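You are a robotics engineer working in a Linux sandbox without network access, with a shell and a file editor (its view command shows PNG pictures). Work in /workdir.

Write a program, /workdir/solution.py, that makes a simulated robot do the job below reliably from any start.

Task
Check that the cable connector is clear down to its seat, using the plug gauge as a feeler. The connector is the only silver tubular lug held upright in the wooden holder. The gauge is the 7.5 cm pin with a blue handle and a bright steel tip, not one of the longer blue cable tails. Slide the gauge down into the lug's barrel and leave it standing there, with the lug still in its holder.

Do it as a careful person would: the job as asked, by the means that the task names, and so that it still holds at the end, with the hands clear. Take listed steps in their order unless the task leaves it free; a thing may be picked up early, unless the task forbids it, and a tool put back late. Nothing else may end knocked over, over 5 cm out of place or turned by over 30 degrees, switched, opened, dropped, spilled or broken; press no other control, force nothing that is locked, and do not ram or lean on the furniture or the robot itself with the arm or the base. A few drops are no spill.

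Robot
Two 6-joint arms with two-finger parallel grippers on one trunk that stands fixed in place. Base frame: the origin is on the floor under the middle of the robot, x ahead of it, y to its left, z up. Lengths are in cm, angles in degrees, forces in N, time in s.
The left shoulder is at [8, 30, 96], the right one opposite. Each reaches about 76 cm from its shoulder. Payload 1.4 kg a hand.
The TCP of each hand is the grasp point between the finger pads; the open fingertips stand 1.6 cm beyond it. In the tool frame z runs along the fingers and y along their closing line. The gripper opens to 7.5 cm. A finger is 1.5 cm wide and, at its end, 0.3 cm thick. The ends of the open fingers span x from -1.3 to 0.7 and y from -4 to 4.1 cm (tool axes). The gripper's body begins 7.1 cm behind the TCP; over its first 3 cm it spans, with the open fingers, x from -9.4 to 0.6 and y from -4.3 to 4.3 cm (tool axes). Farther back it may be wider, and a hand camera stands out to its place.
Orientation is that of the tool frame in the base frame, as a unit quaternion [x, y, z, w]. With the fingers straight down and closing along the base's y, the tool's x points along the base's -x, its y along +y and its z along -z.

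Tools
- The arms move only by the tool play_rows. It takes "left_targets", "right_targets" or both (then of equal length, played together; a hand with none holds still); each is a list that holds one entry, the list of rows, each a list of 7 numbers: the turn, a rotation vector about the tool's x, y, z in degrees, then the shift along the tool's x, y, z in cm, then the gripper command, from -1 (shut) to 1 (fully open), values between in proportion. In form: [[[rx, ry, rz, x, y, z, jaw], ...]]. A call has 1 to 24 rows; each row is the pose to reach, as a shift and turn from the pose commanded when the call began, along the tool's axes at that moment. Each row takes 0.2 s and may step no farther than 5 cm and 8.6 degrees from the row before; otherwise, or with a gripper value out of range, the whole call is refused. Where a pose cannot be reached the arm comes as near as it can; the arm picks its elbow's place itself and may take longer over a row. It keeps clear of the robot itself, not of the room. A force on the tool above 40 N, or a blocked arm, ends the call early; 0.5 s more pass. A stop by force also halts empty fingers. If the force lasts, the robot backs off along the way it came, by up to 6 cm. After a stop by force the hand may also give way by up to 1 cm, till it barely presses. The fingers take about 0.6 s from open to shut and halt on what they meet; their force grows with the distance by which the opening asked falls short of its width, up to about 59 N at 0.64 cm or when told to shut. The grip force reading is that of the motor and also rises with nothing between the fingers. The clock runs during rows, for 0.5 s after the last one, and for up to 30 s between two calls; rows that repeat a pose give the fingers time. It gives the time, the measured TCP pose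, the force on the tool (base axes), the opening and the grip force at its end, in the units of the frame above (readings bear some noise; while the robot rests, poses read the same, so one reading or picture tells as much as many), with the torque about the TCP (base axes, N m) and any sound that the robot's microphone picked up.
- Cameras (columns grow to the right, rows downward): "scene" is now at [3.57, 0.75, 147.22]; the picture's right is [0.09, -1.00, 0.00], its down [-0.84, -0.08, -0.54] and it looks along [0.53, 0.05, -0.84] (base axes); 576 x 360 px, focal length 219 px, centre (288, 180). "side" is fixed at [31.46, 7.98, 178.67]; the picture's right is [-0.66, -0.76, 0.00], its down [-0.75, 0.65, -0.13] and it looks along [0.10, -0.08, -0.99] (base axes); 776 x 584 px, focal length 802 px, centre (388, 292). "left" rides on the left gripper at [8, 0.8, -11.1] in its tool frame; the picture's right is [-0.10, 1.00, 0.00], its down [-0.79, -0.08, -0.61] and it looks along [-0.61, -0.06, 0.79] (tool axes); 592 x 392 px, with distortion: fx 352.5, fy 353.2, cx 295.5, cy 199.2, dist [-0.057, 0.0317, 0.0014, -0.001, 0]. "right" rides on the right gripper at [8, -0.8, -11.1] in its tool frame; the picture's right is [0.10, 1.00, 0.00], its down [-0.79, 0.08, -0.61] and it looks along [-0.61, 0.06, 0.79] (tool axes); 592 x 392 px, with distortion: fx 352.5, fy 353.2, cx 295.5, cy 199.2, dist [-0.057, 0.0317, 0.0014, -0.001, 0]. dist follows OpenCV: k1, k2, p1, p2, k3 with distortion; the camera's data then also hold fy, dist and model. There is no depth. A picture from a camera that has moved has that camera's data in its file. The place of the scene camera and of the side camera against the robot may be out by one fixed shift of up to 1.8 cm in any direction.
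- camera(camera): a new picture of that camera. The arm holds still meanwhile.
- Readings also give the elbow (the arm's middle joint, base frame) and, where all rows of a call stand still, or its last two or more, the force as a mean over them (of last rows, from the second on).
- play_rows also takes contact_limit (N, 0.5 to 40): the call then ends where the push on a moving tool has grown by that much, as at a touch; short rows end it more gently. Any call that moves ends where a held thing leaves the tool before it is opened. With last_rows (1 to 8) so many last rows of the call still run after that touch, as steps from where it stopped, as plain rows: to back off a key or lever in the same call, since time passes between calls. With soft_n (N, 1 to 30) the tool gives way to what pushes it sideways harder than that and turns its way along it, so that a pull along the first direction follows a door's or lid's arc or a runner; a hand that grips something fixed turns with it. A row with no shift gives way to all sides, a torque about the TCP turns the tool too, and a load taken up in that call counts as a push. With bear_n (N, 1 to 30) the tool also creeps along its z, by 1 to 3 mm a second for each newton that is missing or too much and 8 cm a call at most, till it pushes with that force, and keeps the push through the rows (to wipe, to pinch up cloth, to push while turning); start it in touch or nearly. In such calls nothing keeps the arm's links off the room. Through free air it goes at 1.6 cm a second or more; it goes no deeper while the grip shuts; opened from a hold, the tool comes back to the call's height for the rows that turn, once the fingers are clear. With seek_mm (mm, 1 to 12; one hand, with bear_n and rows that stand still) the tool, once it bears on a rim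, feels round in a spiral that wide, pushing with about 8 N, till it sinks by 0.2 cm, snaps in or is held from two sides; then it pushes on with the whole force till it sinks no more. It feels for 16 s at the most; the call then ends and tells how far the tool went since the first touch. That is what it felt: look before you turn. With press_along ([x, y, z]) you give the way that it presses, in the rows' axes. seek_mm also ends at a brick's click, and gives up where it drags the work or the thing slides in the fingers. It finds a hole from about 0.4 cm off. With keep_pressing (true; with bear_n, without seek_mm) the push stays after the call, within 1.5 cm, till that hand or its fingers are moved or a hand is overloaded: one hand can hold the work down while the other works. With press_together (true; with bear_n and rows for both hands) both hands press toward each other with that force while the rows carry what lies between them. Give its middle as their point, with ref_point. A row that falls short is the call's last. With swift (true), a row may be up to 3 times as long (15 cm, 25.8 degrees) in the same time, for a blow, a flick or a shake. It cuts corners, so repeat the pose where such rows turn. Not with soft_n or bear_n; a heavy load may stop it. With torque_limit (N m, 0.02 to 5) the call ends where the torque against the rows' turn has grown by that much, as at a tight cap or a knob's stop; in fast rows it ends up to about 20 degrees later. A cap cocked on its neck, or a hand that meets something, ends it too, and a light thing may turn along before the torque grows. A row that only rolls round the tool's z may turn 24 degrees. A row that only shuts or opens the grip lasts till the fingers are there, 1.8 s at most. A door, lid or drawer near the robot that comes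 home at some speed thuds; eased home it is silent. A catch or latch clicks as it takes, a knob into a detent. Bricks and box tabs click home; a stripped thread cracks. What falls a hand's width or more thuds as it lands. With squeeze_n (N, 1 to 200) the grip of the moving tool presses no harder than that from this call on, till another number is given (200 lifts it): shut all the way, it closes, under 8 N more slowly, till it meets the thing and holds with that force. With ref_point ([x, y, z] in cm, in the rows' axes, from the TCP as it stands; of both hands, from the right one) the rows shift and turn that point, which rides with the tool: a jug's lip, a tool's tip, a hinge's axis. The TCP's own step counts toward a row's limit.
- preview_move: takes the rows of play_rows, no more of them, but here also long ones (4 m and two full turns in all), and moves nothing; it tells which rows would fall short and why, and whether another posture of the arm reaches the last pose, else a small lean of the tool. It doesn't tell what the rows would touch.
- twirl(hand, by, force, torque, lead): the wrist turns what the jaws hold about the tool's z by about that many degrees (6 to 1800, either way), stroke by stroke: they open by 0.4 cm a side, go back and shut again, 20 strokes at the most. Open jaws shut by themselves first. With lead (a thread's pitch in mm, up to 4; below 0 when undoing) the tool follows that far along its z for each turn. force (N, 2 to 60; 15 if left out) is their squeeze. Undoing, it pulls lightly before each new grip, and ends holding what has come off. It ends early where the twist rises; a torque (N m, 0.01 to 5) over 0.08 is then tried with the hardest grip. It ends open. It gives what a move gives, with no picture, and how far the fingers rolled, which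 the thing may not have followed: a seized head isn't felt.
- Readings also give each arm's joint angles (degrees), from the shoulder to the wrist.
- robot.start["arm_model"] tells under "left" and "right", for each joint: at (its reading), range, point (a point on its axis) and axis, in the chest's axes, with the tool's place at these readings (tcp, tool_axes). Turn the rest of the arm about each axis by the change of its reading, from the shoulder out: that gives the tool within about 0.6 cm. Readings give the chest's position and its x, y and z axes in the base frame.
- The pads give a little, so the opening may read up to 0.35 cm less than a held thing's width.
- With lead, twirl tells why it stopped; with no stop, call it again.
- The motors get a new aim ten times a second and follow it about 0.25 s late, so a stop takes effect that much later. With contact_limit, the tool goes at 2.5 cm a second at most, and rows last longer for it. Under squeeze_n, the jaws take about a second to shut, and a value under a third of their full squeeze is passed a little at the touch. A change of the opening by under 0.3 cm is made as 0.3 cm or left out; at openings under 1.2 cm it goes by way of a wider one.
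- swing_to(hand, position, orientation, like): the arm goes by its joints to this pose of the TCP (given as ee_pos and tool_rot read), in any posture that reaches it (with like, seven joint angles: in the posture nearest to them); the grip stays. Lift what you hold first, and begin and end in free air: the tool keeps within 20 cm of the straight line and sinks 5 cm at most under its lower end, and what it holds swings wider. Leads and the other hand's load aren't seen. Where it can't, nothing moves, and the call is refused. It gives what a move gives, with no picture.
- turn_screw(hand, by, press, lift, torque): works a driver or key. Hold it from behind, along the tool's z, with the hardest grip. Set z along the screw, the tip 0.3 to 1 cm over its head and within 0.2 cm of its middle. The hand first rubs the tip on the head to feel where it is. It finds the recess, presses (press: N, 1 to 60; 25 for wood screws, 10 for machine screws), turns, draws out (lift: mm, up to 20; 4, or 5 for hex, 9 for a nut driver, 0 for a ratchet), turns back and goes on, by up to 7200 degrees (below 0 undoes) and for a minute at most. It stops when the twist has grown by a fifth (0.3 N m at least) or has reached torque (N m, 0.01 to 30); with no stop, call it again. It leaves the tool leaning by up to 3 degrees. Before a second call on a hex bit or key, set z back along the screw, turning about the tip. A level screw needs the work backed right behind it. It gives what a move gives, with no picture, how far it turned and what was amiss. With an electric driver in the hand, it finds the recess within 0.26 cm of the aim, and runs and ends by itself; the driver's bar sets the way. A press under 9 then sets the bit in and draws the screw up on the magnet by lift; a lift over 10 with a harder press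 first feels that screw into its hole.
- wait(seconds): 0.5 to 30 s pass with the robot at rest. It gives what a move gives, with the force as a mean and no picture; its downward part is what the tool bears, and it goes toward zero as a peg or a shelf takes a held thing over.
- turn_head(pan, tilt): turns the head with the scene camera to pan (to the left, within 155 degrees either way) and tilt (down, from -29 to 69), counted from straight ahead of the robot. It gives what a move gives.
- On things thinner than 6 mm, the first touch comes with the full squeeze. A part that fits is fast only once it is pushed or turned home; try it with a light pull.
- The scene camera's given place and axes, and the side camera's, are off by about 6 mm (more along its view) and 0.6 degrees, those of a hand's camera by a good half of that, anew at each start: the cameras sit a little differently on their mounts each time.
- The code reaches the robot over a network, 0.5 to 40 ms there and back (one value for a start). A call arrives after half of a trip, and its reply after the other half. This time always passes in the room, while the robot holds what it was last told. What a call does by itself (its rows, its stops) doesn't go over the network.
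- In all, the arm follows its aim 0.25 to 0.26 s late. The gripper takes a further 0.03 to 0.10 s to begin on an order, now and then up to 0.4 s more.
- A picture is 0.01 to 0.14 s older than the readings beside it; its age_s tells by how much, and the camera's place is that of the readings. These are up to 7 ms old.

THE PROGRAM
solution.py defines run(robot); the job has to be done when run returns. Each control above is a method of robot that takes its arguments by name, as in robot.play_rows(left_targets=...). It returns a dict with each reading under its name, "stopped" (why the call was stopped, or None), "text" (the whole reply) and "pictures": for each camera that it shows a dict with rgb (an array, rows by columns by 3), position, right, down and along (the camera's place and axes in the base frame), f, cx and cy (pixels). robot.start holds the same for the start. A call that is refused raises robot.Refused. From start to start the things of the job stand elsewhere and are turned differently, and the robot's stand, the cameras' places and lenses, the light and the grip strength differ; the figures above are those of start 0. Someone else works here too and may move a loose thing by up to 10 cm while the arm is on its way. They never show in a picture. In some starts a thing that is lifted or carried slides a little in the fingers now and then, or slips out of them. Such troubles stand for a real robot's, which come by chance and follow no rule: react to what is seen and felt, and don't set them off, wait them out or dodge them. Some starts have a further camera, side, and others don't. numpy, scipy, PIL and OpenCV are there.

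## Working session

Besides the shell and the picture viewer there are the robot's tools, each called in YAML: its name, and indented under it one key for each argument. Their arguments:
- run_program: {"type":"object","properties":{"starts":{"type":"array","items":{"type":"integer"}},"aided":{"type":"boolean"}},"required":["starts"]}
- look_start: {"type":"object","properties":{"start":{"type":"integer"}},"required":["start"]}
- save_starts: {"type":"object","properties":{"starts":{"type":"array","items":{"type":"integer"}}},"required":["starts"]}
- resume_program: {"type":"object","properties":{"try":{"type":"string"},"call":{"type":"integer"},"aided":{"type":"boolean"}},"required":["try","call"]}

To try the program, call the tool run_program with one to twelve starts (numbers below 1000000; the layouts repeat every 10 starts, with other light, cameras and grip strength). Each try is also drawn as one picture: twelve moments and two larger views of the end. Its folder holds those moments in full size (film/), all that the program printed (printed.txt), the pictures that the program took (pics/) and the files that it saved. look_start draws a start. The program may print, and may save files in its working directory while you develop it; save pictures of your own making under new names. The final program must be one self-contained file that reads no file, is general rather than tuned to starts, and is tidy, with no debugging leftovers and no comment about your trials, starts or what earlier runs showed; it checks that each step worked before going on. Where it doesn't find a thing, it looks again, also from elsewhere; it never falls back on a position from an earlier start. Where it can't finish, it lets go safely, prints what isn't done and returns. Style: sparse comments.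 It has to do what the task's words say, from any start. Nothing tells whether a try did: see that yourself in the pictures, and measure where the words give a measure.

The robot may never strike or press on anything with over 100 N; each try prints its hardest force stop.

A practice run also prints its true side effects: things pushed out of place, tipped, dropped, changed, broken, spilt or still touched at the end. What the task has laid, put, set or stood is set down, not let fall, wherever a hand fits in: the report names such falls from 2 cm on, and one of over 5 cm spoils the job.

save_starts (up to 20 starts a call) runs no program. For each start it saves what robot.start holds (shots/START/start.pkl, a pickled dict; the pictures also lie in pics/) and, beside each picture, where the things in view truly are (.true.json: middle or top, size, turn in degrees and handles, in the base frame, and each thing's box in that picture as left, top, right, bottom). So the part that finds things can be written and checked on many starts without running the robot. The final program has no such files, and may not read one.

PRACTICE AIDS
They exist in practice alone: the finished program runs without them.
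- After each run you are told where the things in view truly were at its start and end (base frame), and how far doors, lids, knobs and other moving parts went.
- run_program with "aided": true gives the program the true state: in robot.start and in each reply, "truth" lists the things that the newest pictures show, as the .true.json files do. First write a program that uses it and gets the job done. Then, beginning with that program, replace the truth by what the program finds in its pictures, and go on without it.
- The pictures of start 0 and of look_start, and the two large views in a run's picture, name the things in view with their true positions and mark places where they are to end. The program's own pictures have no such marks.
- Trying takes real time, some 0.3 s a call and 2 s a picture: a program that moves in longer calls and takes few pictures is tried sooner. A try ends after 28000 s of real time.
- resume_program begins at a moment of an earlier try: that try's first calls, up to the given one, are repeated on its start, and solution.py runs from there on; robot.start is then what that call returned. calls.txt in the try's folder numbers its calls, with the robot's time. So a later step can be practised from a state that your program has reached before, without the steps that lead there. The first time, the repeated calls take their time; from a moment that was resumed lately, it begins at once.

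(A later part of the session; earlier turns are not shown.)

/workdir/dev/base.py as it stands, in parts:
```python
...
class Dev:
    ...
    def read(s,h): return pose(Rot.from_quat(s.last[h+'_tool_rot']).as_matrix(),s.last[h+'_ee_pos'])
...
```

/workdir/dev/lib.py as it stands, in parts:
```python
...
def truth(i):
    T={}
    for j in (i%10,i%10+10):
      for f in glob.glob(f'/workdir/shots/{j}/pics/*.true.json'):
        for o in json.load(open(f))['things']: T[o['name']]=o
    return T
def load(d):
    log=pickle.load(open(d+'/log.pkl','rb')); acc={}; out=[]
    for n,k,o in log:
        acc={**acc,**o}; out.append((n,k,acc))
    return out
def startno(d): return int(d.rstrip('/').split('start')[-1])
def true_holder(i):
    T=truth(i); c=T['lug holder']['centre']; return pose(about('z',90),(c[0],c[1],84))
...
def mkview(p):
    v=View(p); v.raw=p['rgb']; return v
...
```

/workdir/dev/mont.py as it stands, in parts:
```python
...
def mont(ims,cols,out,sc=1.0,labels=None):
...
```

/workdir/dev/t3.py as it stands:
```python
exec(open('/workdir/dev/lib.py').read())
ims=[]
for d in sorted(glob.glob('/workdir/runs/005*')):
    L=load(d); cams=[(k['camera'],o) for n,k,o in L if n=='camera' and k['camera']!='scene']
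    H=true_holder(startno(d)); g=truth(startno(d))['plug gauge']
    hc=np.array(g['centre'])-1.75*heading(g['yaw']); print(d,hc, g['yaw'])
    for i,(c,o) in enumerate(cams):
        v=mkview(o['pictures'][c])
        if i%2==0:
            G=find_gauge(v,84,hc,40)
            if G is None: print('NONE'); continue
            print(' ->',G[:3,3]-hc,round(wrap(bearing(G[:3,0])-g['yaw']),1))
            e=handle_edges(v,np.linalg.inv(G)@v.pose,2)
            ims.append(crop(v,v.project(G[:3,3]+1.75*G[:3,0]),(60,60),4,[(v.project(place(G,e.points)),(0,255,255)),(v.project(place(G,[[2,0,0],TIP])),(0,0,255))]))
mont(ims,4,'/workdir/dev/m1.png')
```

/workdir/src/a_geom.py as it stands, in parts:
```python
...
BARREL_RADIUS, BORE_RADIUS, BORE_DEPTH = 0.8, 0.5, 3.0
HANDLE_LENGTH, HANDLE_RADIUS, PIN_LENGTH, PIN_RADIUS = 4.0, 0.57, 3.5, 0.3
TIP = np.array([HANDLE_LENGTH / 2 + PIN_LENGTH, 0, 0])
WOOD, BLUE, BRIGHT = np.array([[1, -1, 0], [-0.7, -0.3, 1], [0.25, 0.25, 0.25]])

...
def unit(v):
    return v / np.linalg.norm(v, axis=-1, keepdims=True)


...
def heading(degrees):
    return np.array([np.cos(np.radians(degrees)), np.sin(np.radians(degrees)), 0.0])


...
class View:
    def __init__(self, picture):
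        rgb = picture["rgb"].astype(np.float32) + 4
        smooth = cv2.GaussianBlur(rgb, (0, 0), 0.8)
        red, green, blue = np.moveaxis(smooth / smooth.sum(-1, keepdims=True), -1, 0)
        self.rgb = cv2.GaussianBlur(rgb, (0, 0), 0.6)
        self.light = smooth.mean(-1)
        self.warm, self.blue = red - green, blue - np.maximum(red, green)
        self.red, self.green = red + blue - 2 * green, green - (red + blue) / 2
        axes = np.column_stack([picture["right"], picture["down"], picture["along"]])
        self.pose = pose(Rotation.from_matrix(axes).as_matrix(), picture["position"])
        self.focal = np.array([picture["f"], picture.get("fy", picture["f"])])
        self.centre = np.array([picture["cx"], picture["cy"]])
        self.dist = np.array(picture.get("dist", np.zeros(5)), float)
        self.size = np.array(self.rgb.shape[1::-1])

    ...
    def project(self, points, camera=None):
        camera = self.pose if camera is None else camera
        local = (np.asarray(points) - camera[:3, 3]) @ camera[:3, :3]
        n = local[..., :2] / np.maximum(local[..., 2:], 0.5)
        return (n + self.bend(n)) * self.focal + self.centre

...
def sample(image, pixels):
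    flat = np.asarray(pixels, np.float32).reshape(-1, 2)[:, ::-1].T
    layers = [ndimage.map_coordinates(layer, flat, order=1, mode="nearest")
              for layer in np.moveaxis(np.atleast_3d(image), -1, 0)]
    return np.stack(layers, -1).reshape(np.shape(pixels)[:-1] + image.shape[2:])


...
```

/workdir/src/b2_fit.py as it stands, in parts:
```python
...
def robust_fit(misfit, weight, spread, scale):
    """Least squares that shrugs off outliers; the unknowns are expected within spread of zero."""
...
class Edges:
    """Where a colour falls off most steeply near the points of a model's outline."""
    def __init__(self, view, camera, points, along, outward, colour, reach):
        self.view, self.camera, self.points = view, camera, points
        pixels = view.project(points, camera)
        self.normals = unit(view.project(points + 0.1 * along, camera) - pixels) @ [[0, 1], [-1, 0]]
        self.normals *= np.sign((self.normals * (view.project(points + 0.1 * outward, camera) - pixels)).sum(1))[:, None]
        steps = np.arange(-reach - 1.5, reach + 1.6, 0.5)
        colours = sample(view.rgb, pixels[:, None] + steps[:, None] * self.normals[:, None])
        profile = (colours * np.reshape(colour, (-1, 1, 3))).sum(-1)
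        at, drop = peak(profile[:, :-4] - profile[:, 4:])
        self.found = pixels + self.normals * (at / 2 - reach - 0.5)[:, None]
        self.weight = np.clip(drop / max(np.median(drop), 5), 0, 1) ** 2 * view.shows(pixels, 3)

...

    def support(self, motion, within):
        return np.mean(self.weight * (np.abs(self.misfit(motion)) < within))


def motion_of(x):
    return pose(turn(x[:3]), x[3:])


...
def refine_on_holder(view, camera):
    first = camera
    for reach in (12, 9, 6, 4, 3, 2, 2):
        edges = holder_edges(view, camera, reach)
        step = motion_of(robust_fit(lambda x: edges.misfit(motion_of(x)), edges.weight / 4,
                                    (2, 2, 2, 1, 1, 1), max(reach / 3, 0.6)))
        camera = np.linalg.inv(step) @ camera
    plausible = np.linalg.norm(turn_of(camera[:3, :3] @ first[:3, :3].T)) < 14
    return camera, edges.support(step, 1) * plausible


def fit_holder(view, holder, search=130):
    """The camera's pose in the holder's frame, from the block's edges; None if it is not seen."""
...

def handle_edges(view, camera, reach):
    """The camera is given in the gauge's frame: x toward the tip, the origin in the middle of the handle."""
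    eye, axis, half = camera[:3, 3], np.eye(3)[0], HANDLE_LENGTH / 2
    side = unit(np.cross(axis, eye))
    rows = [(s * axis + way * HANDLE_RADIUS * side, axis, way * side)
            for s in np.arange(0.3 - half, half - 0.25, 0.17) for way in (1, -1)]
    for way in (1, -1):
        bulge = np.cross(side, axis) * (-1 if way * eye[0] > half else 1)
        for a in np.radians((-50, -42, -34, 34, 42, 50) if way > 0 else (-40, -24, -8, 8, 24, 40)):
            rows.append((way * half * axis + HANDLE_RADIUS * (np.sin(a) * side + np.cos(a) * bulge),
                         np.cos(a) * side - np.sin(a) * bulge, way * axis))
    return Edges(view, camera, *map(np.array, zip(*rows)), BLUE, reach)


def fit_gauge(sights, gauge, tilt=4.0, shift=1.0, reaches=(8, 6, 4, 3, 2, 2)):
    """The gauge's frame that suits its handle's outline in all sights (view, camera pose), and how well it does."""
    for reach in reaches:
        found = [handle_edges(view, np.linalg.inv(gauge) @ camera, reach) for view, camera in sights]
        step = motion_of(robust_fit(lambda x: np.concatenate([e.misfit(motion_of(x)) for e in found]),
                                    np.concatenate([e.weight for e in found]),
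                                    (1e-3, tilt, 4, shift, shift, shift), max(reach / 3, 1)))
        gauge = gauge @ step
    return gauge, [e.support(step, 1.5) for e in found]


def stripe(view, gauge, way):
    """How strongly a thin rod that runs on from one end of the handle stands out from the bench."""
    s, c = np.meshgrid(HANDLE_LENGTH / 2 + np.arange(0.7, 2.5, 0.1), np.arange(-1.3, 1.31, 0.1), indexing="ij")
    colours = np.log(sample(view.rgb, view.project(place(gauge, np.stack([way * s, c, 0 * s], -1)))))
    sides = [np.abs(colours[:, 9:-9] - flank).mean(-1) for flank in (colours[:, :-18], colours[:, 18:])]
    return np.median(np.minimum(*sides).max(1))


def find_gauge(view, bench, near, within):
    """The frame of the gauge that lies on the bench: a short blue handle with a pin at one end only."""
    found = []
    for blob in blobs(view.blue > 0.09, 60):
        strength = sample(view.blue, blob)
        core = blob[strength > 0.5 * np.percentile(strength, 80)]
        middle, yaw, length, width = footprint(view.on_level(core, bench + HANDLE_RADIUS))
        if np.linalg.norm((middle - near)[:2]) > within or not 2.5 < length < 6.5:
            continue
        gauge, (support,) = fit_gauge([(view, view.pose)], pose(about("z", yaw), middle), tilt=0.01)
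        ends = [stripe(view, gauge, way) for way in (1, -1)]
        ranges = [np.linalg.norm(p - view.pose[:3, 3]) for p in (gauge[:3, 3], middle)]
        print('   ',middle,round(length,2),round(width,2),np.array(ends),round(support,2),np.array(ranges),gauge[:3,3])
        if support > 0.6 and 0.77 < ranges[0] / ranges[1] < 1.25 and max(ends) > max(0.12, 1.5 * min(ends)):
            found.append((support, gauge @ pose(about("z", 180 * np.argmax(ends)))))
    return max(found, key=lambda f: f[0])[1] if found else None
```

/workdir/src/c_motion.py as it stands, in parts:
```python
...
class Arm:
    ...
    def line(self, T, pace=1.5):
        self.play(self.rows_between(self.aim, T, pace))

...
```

View /workdir/dev/m1.png

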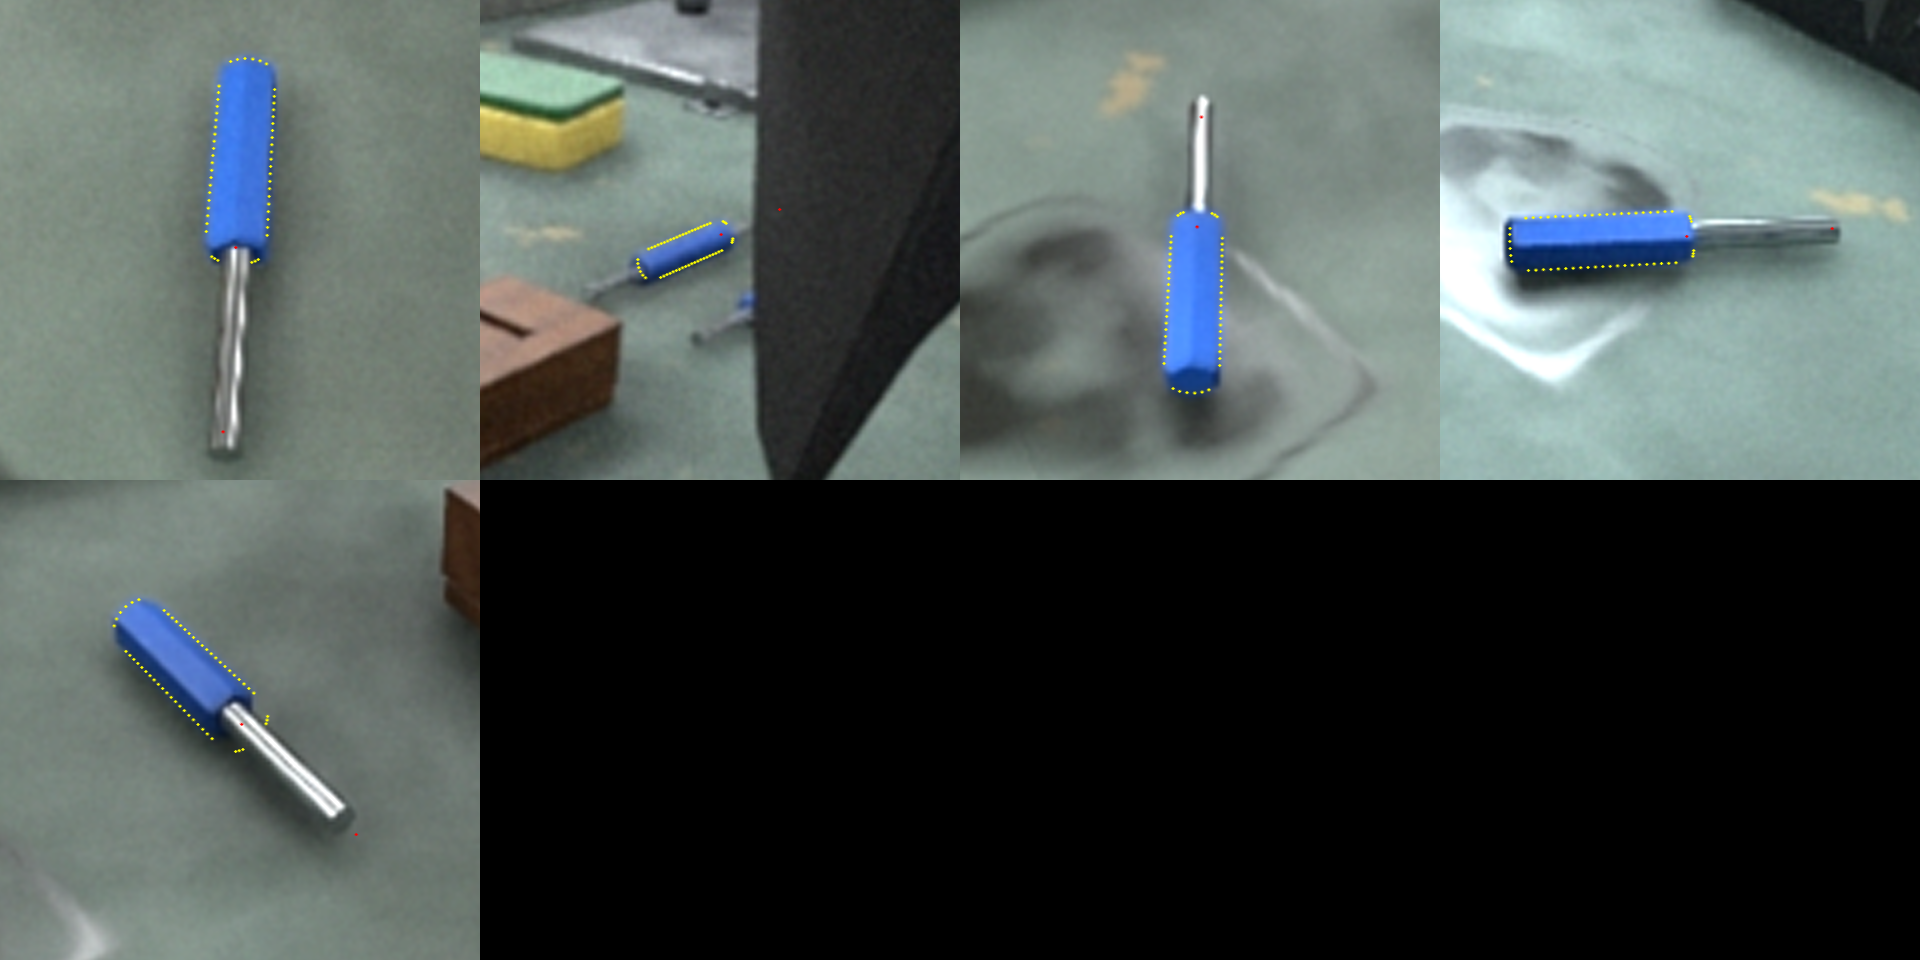

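```bash
cd /workdir && cat > dev/t4.py <<'E'
exec(open('/workdir/dev/lib.py').read())
ims=[]
for d,i in (('005_start29',0),('005_start29',2),('005_start29',3),('005_start27',3),('005_start25',0),('005_start25',2)):
    d='/workdir/runs/'+d
    L=load(d); cams=[(k['camera'],o) for n,k,o in L if n=='camera' and k['camera']!='scene']
    H=true_holder(startno(d)); g=truth(startno(d))['plug gauge']; c,o=cams[i]
    v=mkview(o['pictures'][c]); C=fit_holder(v,H)
    if C is None: print('no'); continue
    s,t=np.meshgrid(np.arange(-5,5,0.0125),np.arange(-1.5,1.5,0.0125))
    P=np.array([*g['centre'][:2],84.52])+s[...,None]*heading(g['yaw'])+t[...,None]*heading(g['yaw']+90)
    im=np.clip(sample(v.raw.astype(np.float32),v.project(P,H@C))[...,::-1]*1.4,0,255).astype(np.uint8).copy()
    for k in np.arange(-5,5,.5): cv2.line(im,(int((k+5)*80),0),(int((k+5)*80),30 if k%1==0 else 15),(0,255,255),1)
    ims.append(im); print(C[:3,3])
mont(ims,2,'/workdir/dev/m1.png')
E
python dev/t4.py
```

```text
[23.36 19.78 18.31]
[-2.09 18.49 16.9 ]
[-9.02 20.54 19.08]
[-9.11 25.8  20.62]
[26.38 26.78 22.01]
[ 0.76 21.54 23.36]
```

View /workdir/dev/m1.png

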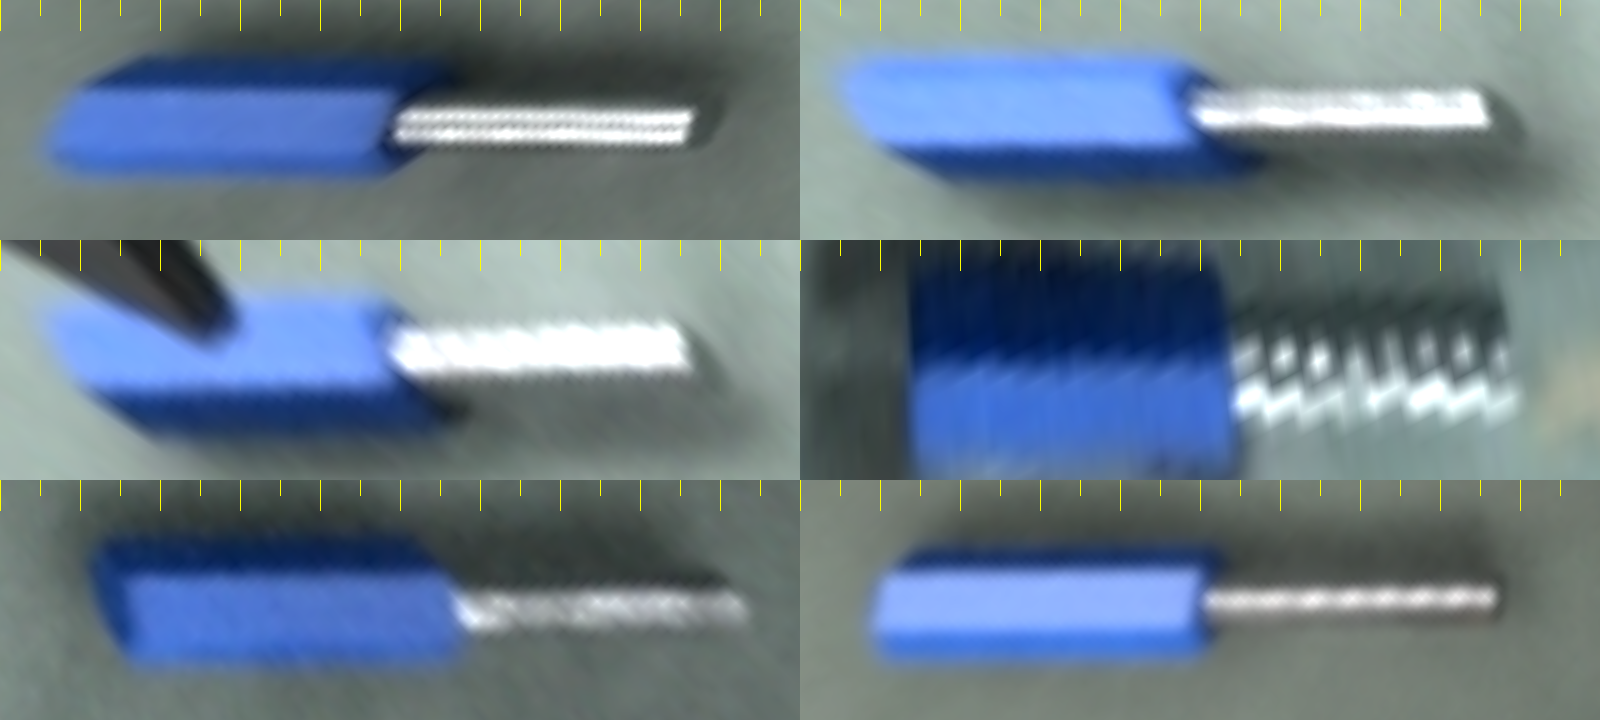

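```bash
cd /workdir && python - <<'E'
s=open('/workdir/src/a_geom.py').read()
s=s.replace("= 4.0, 0.57, 3.5, 0.3","= 3.9, 0.57, 3.6, 0.3")
s=s.replace("WOOD, BLUE, BRIGHT = np.array([[1, -1, 0], [-0.7, -0.3, 1], [0.25, 0.25, 0.25]])","WOOD, BRIGHT, BLUE = np.eye(3)")
s=s.replace("""        axes = np.column_stack([picture["right"]""","""        r, g, b = np.moveaxis(self.rgb, -1, 0)
        self.layers = np.stack([r - g, (r + g + b) / 4, np.clip(400 * (b - (r + g) / 2) / (r + g + b + 30), 0, 80)], -1)
        axes = np.column_stack([picture["right"]""")
open('/workdir/src/a_geom.py','w').write(s)
s=open('/workdir/src/b2_fit.py').read()
s=s.replace("colours = sample(view.rgb, pixels[:, None] + steps","colours = sample(view.layers, pixels[:, None] + steps")
open('/workdir/src/b2_fit.py','w').write(s)
E
python dev/t3.py
```

```text
/workdir/runs/005_start23 [46.58  2.51 84.5 ] 137.0
    [46.45  1.95 84.57] 4.3 1.14 [0.31 0.02] 0.86 [25.85 27.32] [45.69  2.48 85.73]
 -> [-0.89 -0.02  1.23] 0.6
    [48.29  5.7  84.57] 4.3 1.73 [0.49 0.03] 0.96 [27.26 30.52] [46.75  4.04 86.91]
 -> [0.17 1.53 2.41] -6.9
/workdir/runs/005_start25 [44.43 -3.65 84.5 ] -91.0
    [44.35 -2.2  84.57] 3.89 1.51 [0.03 0.49] 0.8 [27.53 29.7 ] [43.05 -1.51 86.2 ]
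    [ 52.05 -27.57  84.57] 4.67 1.62 [0.13 0.38] 0.93 [51.35 50.  ] [ 52.72 -28.58  83.99]
 -> [  8.29 -24.93  -0.51] -8.7
    [46.51 -2.22 84.57] 4.36 1.55 [0.02 0.51] 0.77 [25.25 29.71] [44.1  -3.68 88.03]
 -> [-0.33 -0.03  3.53] -6.4
/workdir/runs/005_start27 [47.03 16.27 84.5 ] -26.0
    [46.67 16.6  84.57] 4.34 1.04 [0.17 0.84] 0.95 [28.84 28.02] [47.21 16.41 83.98]
 -> [ 0.18  0.14 -0.52] 0.7
    [45.67 14.07 84.57] 3.72 1.64 [0.07 0.34] 0.94 [30.94 29.2 ] [46.64 15.1  83.55]
 -> [-0.38 -1.17 -0.95] -0.5
/workdir/runs/005_start29 [64.55  4.52 84.5 ] -176.0
    [64.89  3.93 84.57] 4.58 1.48 [0.75 0.02] 0.84 [26.93 31.02] [61.71  5.37 86.72]
    [ 58.84 -25.72  84.57] 6.36 1.55 [0.21 0.35] 0.8 [44.54 47.92] [ 57.87 -22.62  85.6 ]
    [ 64.01 -26.2   84.57] 6.45 1.79 [0.21 0.26] 0.84 [47.59 50.37] [ 62.66 -24.01  85.64]
 -> [-2.84  0.85  2.22] -3.1
NONE
```

View /workdir/dev/m1.png

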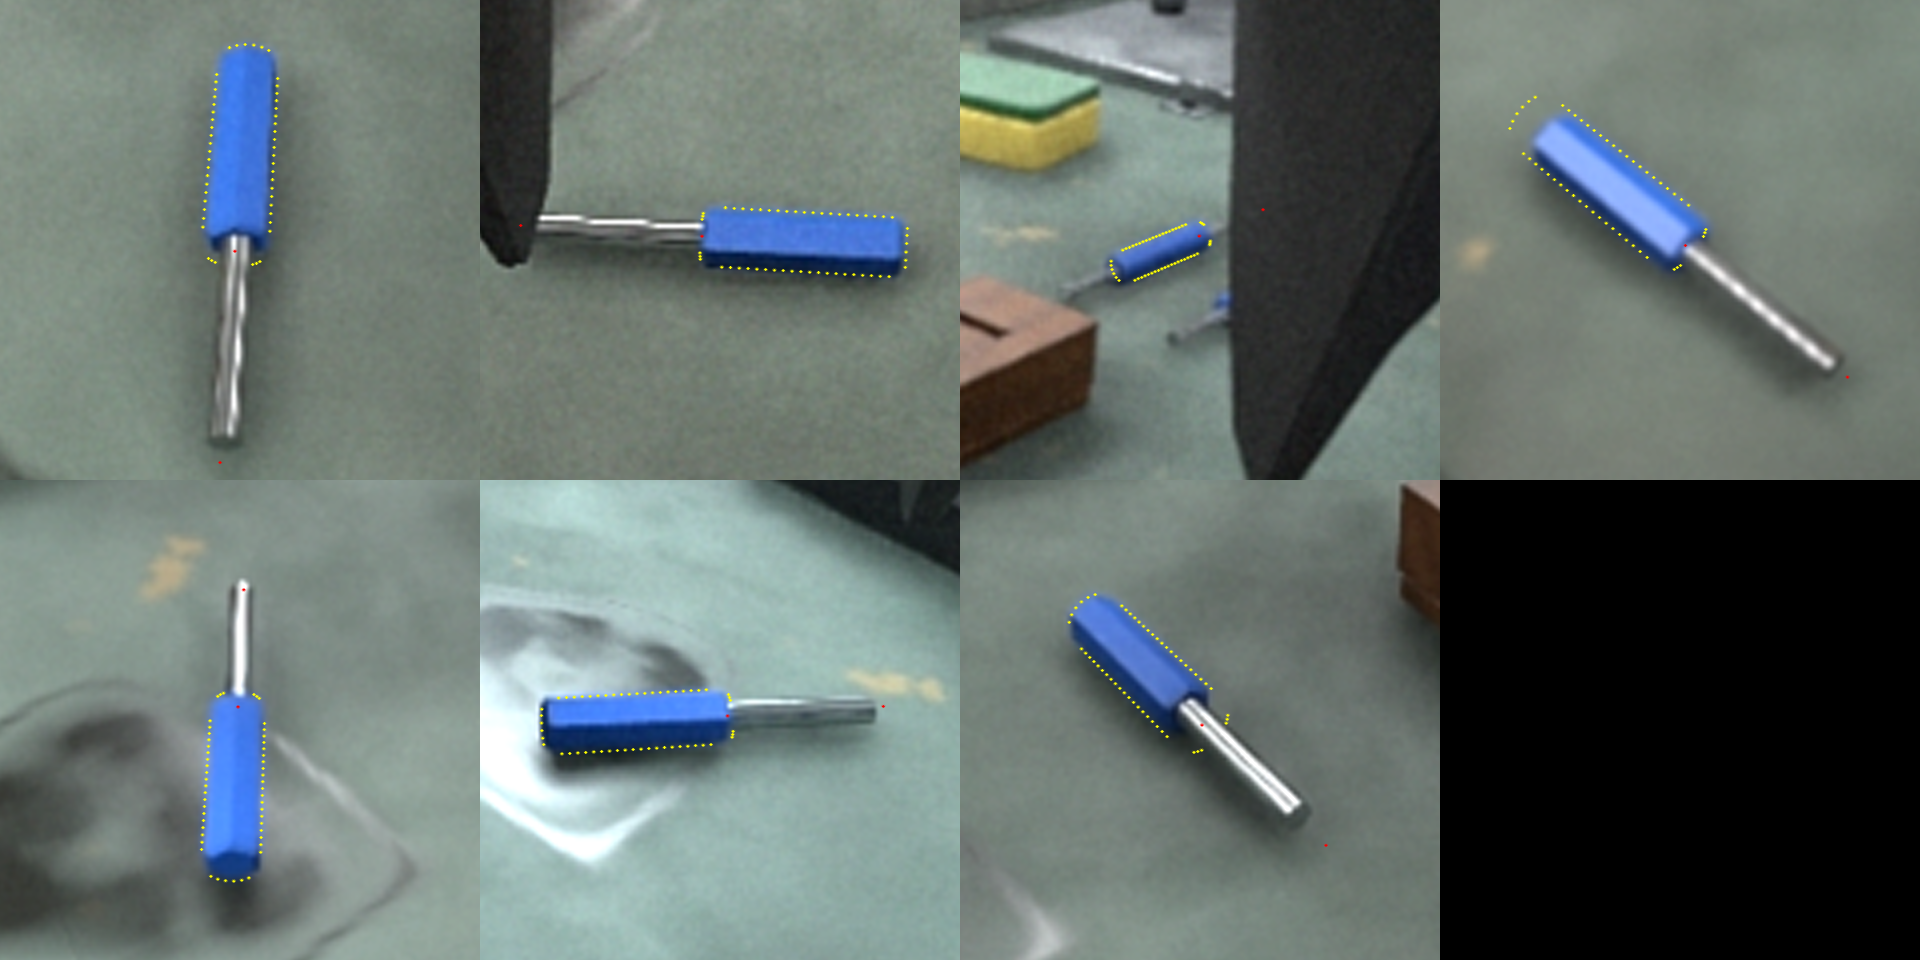

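```bash
cd /workdir && python - <<'E'
s=open('/workdir/src/b2_fit.py').read()
a=s.index("def handle_edges"); b=s.index("def stripe")
s=s[:a]+'''def handle_edges(view, camera, reach):
    """The camera is given in the gauge's frame: x toward the tip, the origin in the middle of the handle."""
    eye, axis, half = camera[:3, 3], np.eye(3)[0], HANDLE_LENGTH / 2
    side = unit(np.cross(axis, eye))
    rows = [(s * axis + way * HANDLE_RADIUS * side, axis, way * side)
            for s in np.arange(0.3 - half, half - 0.25, 0.17) for way in (1, -1)]
    for way in (1, -1):
        bulge = np.cross(side, axis) * (-1 if way * eye[0] > half else 1)
        for a in np.radians((-50, -43, -36, 36, 43, 50)):
            rows.append((way * half * axis + HANDLE_RADIUS * (np.sin(a) * side + np.cos(a) * bulge),
                         np.cos(a) * side - np.sin(a) * bulge, way * axis))
    return Edges(view, camera, *map(np.array, zip(*rows)), BLUE, reach)


def fit_gauge(sights, gauge, tilt=4.0, shift=1.0, reaches=(12, 9, 6, 4, 3, 3)):
    """The gauge's frame that suits its handle's outline in all sights (view, camera pose), and how well it does.

    The blue bleeds outward, and the handle's six sides make its width vary: each sight has a slack for that."""
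    for reach in reaches:
        found = [handle_edges(view, np.linalg.inv(gauge) @ camera, reach) for view, camera in sights]
        on_side = np.abs(found[0].points[:, 0]) < HANDLE_LENGTH / 2 - 0.01

        def misfit(x):
            return np.concatenate([e.misfit(motion_of(x[:6])) + 0.6 + slack * on_side for e, slack in zip(found, x[6:])])

        weight = np.concatenate([e.weight for e in found])
        x = robust_fit(misfit, weight, [1e-3, tilt, 4] + [shift] * 3 + [1] * len(found), max(reach / 2.5, 1))
        gauge = gauge @ motion_of(x[:6])
    return gauge, (weight * (np.abs(misfit(x)) < 1.5)).reshape(len(found), -1).mean(1)


'''+s[b:]
s=s.replace("2.5 < length < 6.5","2.5 < length < 9")
s=s.replace('''
    def support(self, motion, within):
        return np.mean(self.weight * (np.abs(self.misfit(motion)) < within))
''','')
s=s.replace("edges.support(step, 1) * plausible","np.mean(edges.weight * (np.abs(edges.misfit(step)) < 1)) * plausible")
open('/workdir/src/b2_fit.py','w').write(s)
E
sed -i 's/hc,40/hc,12/' dev/t3.py; python dev/t3.py
```

```text
/workdir/runs/005_start23 [46.58  2.51 84.5 ] 137.0
    [46.45  1.95 84.57] 4.3 1.14 [0.33 0.03] 0.93 [27.95 27.32] [46.76  1.75 84.06]
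 -> [ 0.18 -0.75 -0.44] 0.7
    [48.29  5.7  84.57] 4.3 1.73 [0.48 0.03] 0.96 [28.47 30.52] [47.32  4.66 86.04]
 -> [0.74 2.15 1.54] -6.8
/workdir/runs/005_start25 [44.43 -3.65 84.5 ] -91.0
    [44.35 -2.2  84.57] 3.89 1.51 [0.03 0.52] 0.95 [32.18 29.7 ] [45.69 -3.34 82.82]
 -> [ 1.26  0.31 -1.68] -6.9
    [46.51 -2.22 84.57] 4.36 1.55 [0.01 0.52] 0.92 [29.56 29.71] [46.43 -2.25 84.69]
 -> [2.   1.4  0.19] -6.4
/workdir/runs/005_start27 [47.03 16.27 84.5 ] -26.0
    [46.67 16.6  84.57] 4.34 1.04 [0.33 0.84] 0.96 [29.92 28.02] [47.84 16.18 83.13]
 -> [ 0.81 -0.09 -1.37] 0.8
    [45.67 14.07 84.57] 3.72 1.64 [0.05 0.3 ] 0.94 [32.37 29.2 ] [47.41 15.95 82.71]
 -> [ 0.39 -0.31 -1.79] -0.3
/workdir/runs/005_start29 [64.55  4.52 84.5 ] -176.0
    [64.89  3.93 84.57] 4.58 1.48 [0.77 0.02] 0.91 [31.37 31.02] [65.11  3.77 84.33]
 -> [ 0.56 -0.75 -0.17] -3.2
NONE
```

```bash
cd /workdir && cat dev/o2.py; cat dev/e2.py | head -50; python - <<'E'
import pickle
s=pickle.load(open('/workdir/shots/0/start.pkl','rb'))
print(s['arm_model']['left']['range'])
E
```

```text
exec(open('src/a_geom.py').read())
import pickle,sys,json,glob,itertools
sys.path.insert(0,'dev'); from mont import mont
np.set_printoptions(precision=2, suppress=True, linewidth=160)
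def truth(i):
    T={}
    for f in glob.glob(f'shots/{i}/pics/*.true.json'):
        for o in json.load(open(f))['things']: T[o['name']]=o
    return T
B=[((-1.5,-9.5,0),(16,28.5,2.5)),((3,-8.5,0),(16,27,13)),((-1,-1,0),(3,1,11.3))]
ims=[]
for i in (13,5,9,2):
    s=pickle.load(open(f'shots/{i}/start.pkl','rb')); v=View(s['pictures']['side']); T=truth(i)
    o=np.array(T['lug crimper release valve']['centre']); o[2]=84
    im=s['pictures']['side']['rgb'][...,::-1].copy()
    P=lambda p:tuple(v.project(o+p).round().astype(int).tolist())
    for lo,hi in B:
        C=np.array(list(itertools.product(*zip(lo,hi))))
        for a,b in itertools.combinations(C,2):
            if (a!=b).sum()==1: cv2.line(im,P(a),P(b),(0,255,255),1)
    cv2.line(im,P([16.6,-7,14.5]),P([-8.9,-7,27.2]),(255,0,255),1); cv2.circle(im,P([-4.4,-7,25]),3,(255,0,255))
    ims.append(im)
mont(ims,2,'dev/m1.png')
for i in range(20):
    s=pickle.load(open(f'shots/{i}/start.pkl','rb')); T=truth(i); out=[]
    for c in ('scene','side'):
        v=View(s['pictures'][c])
        g=T['plug gauge']; 
        pts=[np.array(g['centre'])-1.7*heading(g['yaw']), np.array(T['lug holder']['centre'])+[0,0,1.5]]
        f=cv2.GaussianBlur(v.rgb,(0,0),0.8); ch=f/f.sum(-1,keepdims=True)
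        px=v.project(pts[0]).round().astype(int); w=ch[px[1]-8:px[1]+9,px[0]-8:px[0]+9].reshape(-1,3)
        if len(w): out+= [w[w[:,2].argmax()],np.median(w,0)]
        px=v.project(pts[1]).round().astype(int); w=ch[px[1]-2:px[1]+3,px[0]-2:px[0]+3].reshape(-1,3)
        if len(w): out+= [np.median(w,0)]
    print(i,*out)
def run(robot):
    d=Dev(robot)
    try:
        th={t['name']:t for t in robot.start['truth']}
        g=np.array(th['plug gauge']['centre']); lug=np.array(th['large aluminium cable lug']['centre']); top=np.array([lug[0],lug[1],91.7])
        yaw=th['plug gauge']['yaw']; u=np.array([np.cos(np.radians(yaw)),np.sin(np.radians(yaw)),0])
        hc=g-1.5*u
        for h,y in (('left',30),('right',-30)):
            d.move(h,pose(down(0,25),[36,y,102]))
        T=pose(down(yaw+180,0),hc+[0,0,8]); print(best(d.kin['left'],T))
        d.swing('left',T); d.pic('left')
        T=pose(down(45,45),hc+[-14,-14,8]); d.swing('right',T); d.pic('right')
        T=pose(down(yaw+180,-20),hc+[0,0,5]); print(best(d.kin['left'],T))
        d.move('left',T,jaw=-0.1); settle(d,'left',T); d.pic('left'); d.pic('right')
        T=pose(down(yaw+180,-20),hc+[0,0,2.5]); settle(d,'left',T,2); d.pic('left'); d.pic('right')
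        for i in range(3):
            T=d.cmd['left'].copy(); T[2,3]-=0.7; r=d.move('left',T,v=0.25,contact_limit=6); print(r['text'][:300])
            if r['stopped']: break
        d.pic('left'); d.pic('right')
        d.move('left',d.cmd['left'],jaw=-1,hold=3); d.pic('left'); d.pic('right')
        T=d.cmd['left'].copy(); T[2,3]+=6; d.move('left',T); d.pic('left'); d.pic('right')
        d.swing('right',pose(down(20,45),top+[-14,-6,8]))
        T=pose(down(-60,70),top+[0,0,9]); d.swing('left',T); settle(d,'left',T); d.pic('left'); d.pic('right')
        T=pose(down(-60,70),top+[0,0,7]); settle(d,'left',T); d.pic('left'); d.pic('right'); d.pic('side'); d.pic('scene')
        for i in range(6):
            T=d.cmd['left'].copy(); T[:3,3]+=[0.15,0,0]; d.move('left',T)
        for i in range(10):
            T=d.cmd['left'].copy(); T[:3,3]-=[0.15,0,0]; d.move('left',T)
        for i in range(8):
            T=d.cmd['left'].copy(); T[:3,3]+=[0,0.15,0]; d.move('left',T)
        for i in range(10):
            T=d.cmd['left'].copy(); T[:3,3]+=[0,0,0.2]; d.move('left',T)
        for i in range(10):
            T=d.cmd['left'].copy(); T[:3,3]-=[0,0,0.2]; d.move('left',T)
    finally: d.save()
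[[-148.0, 173.0], [-88.0, 118.0], [0.0, 0.0], [2.0, 175.0], [-88.0, 88.0], [2.0, 178.0], [-118.0, 118.0]]
```

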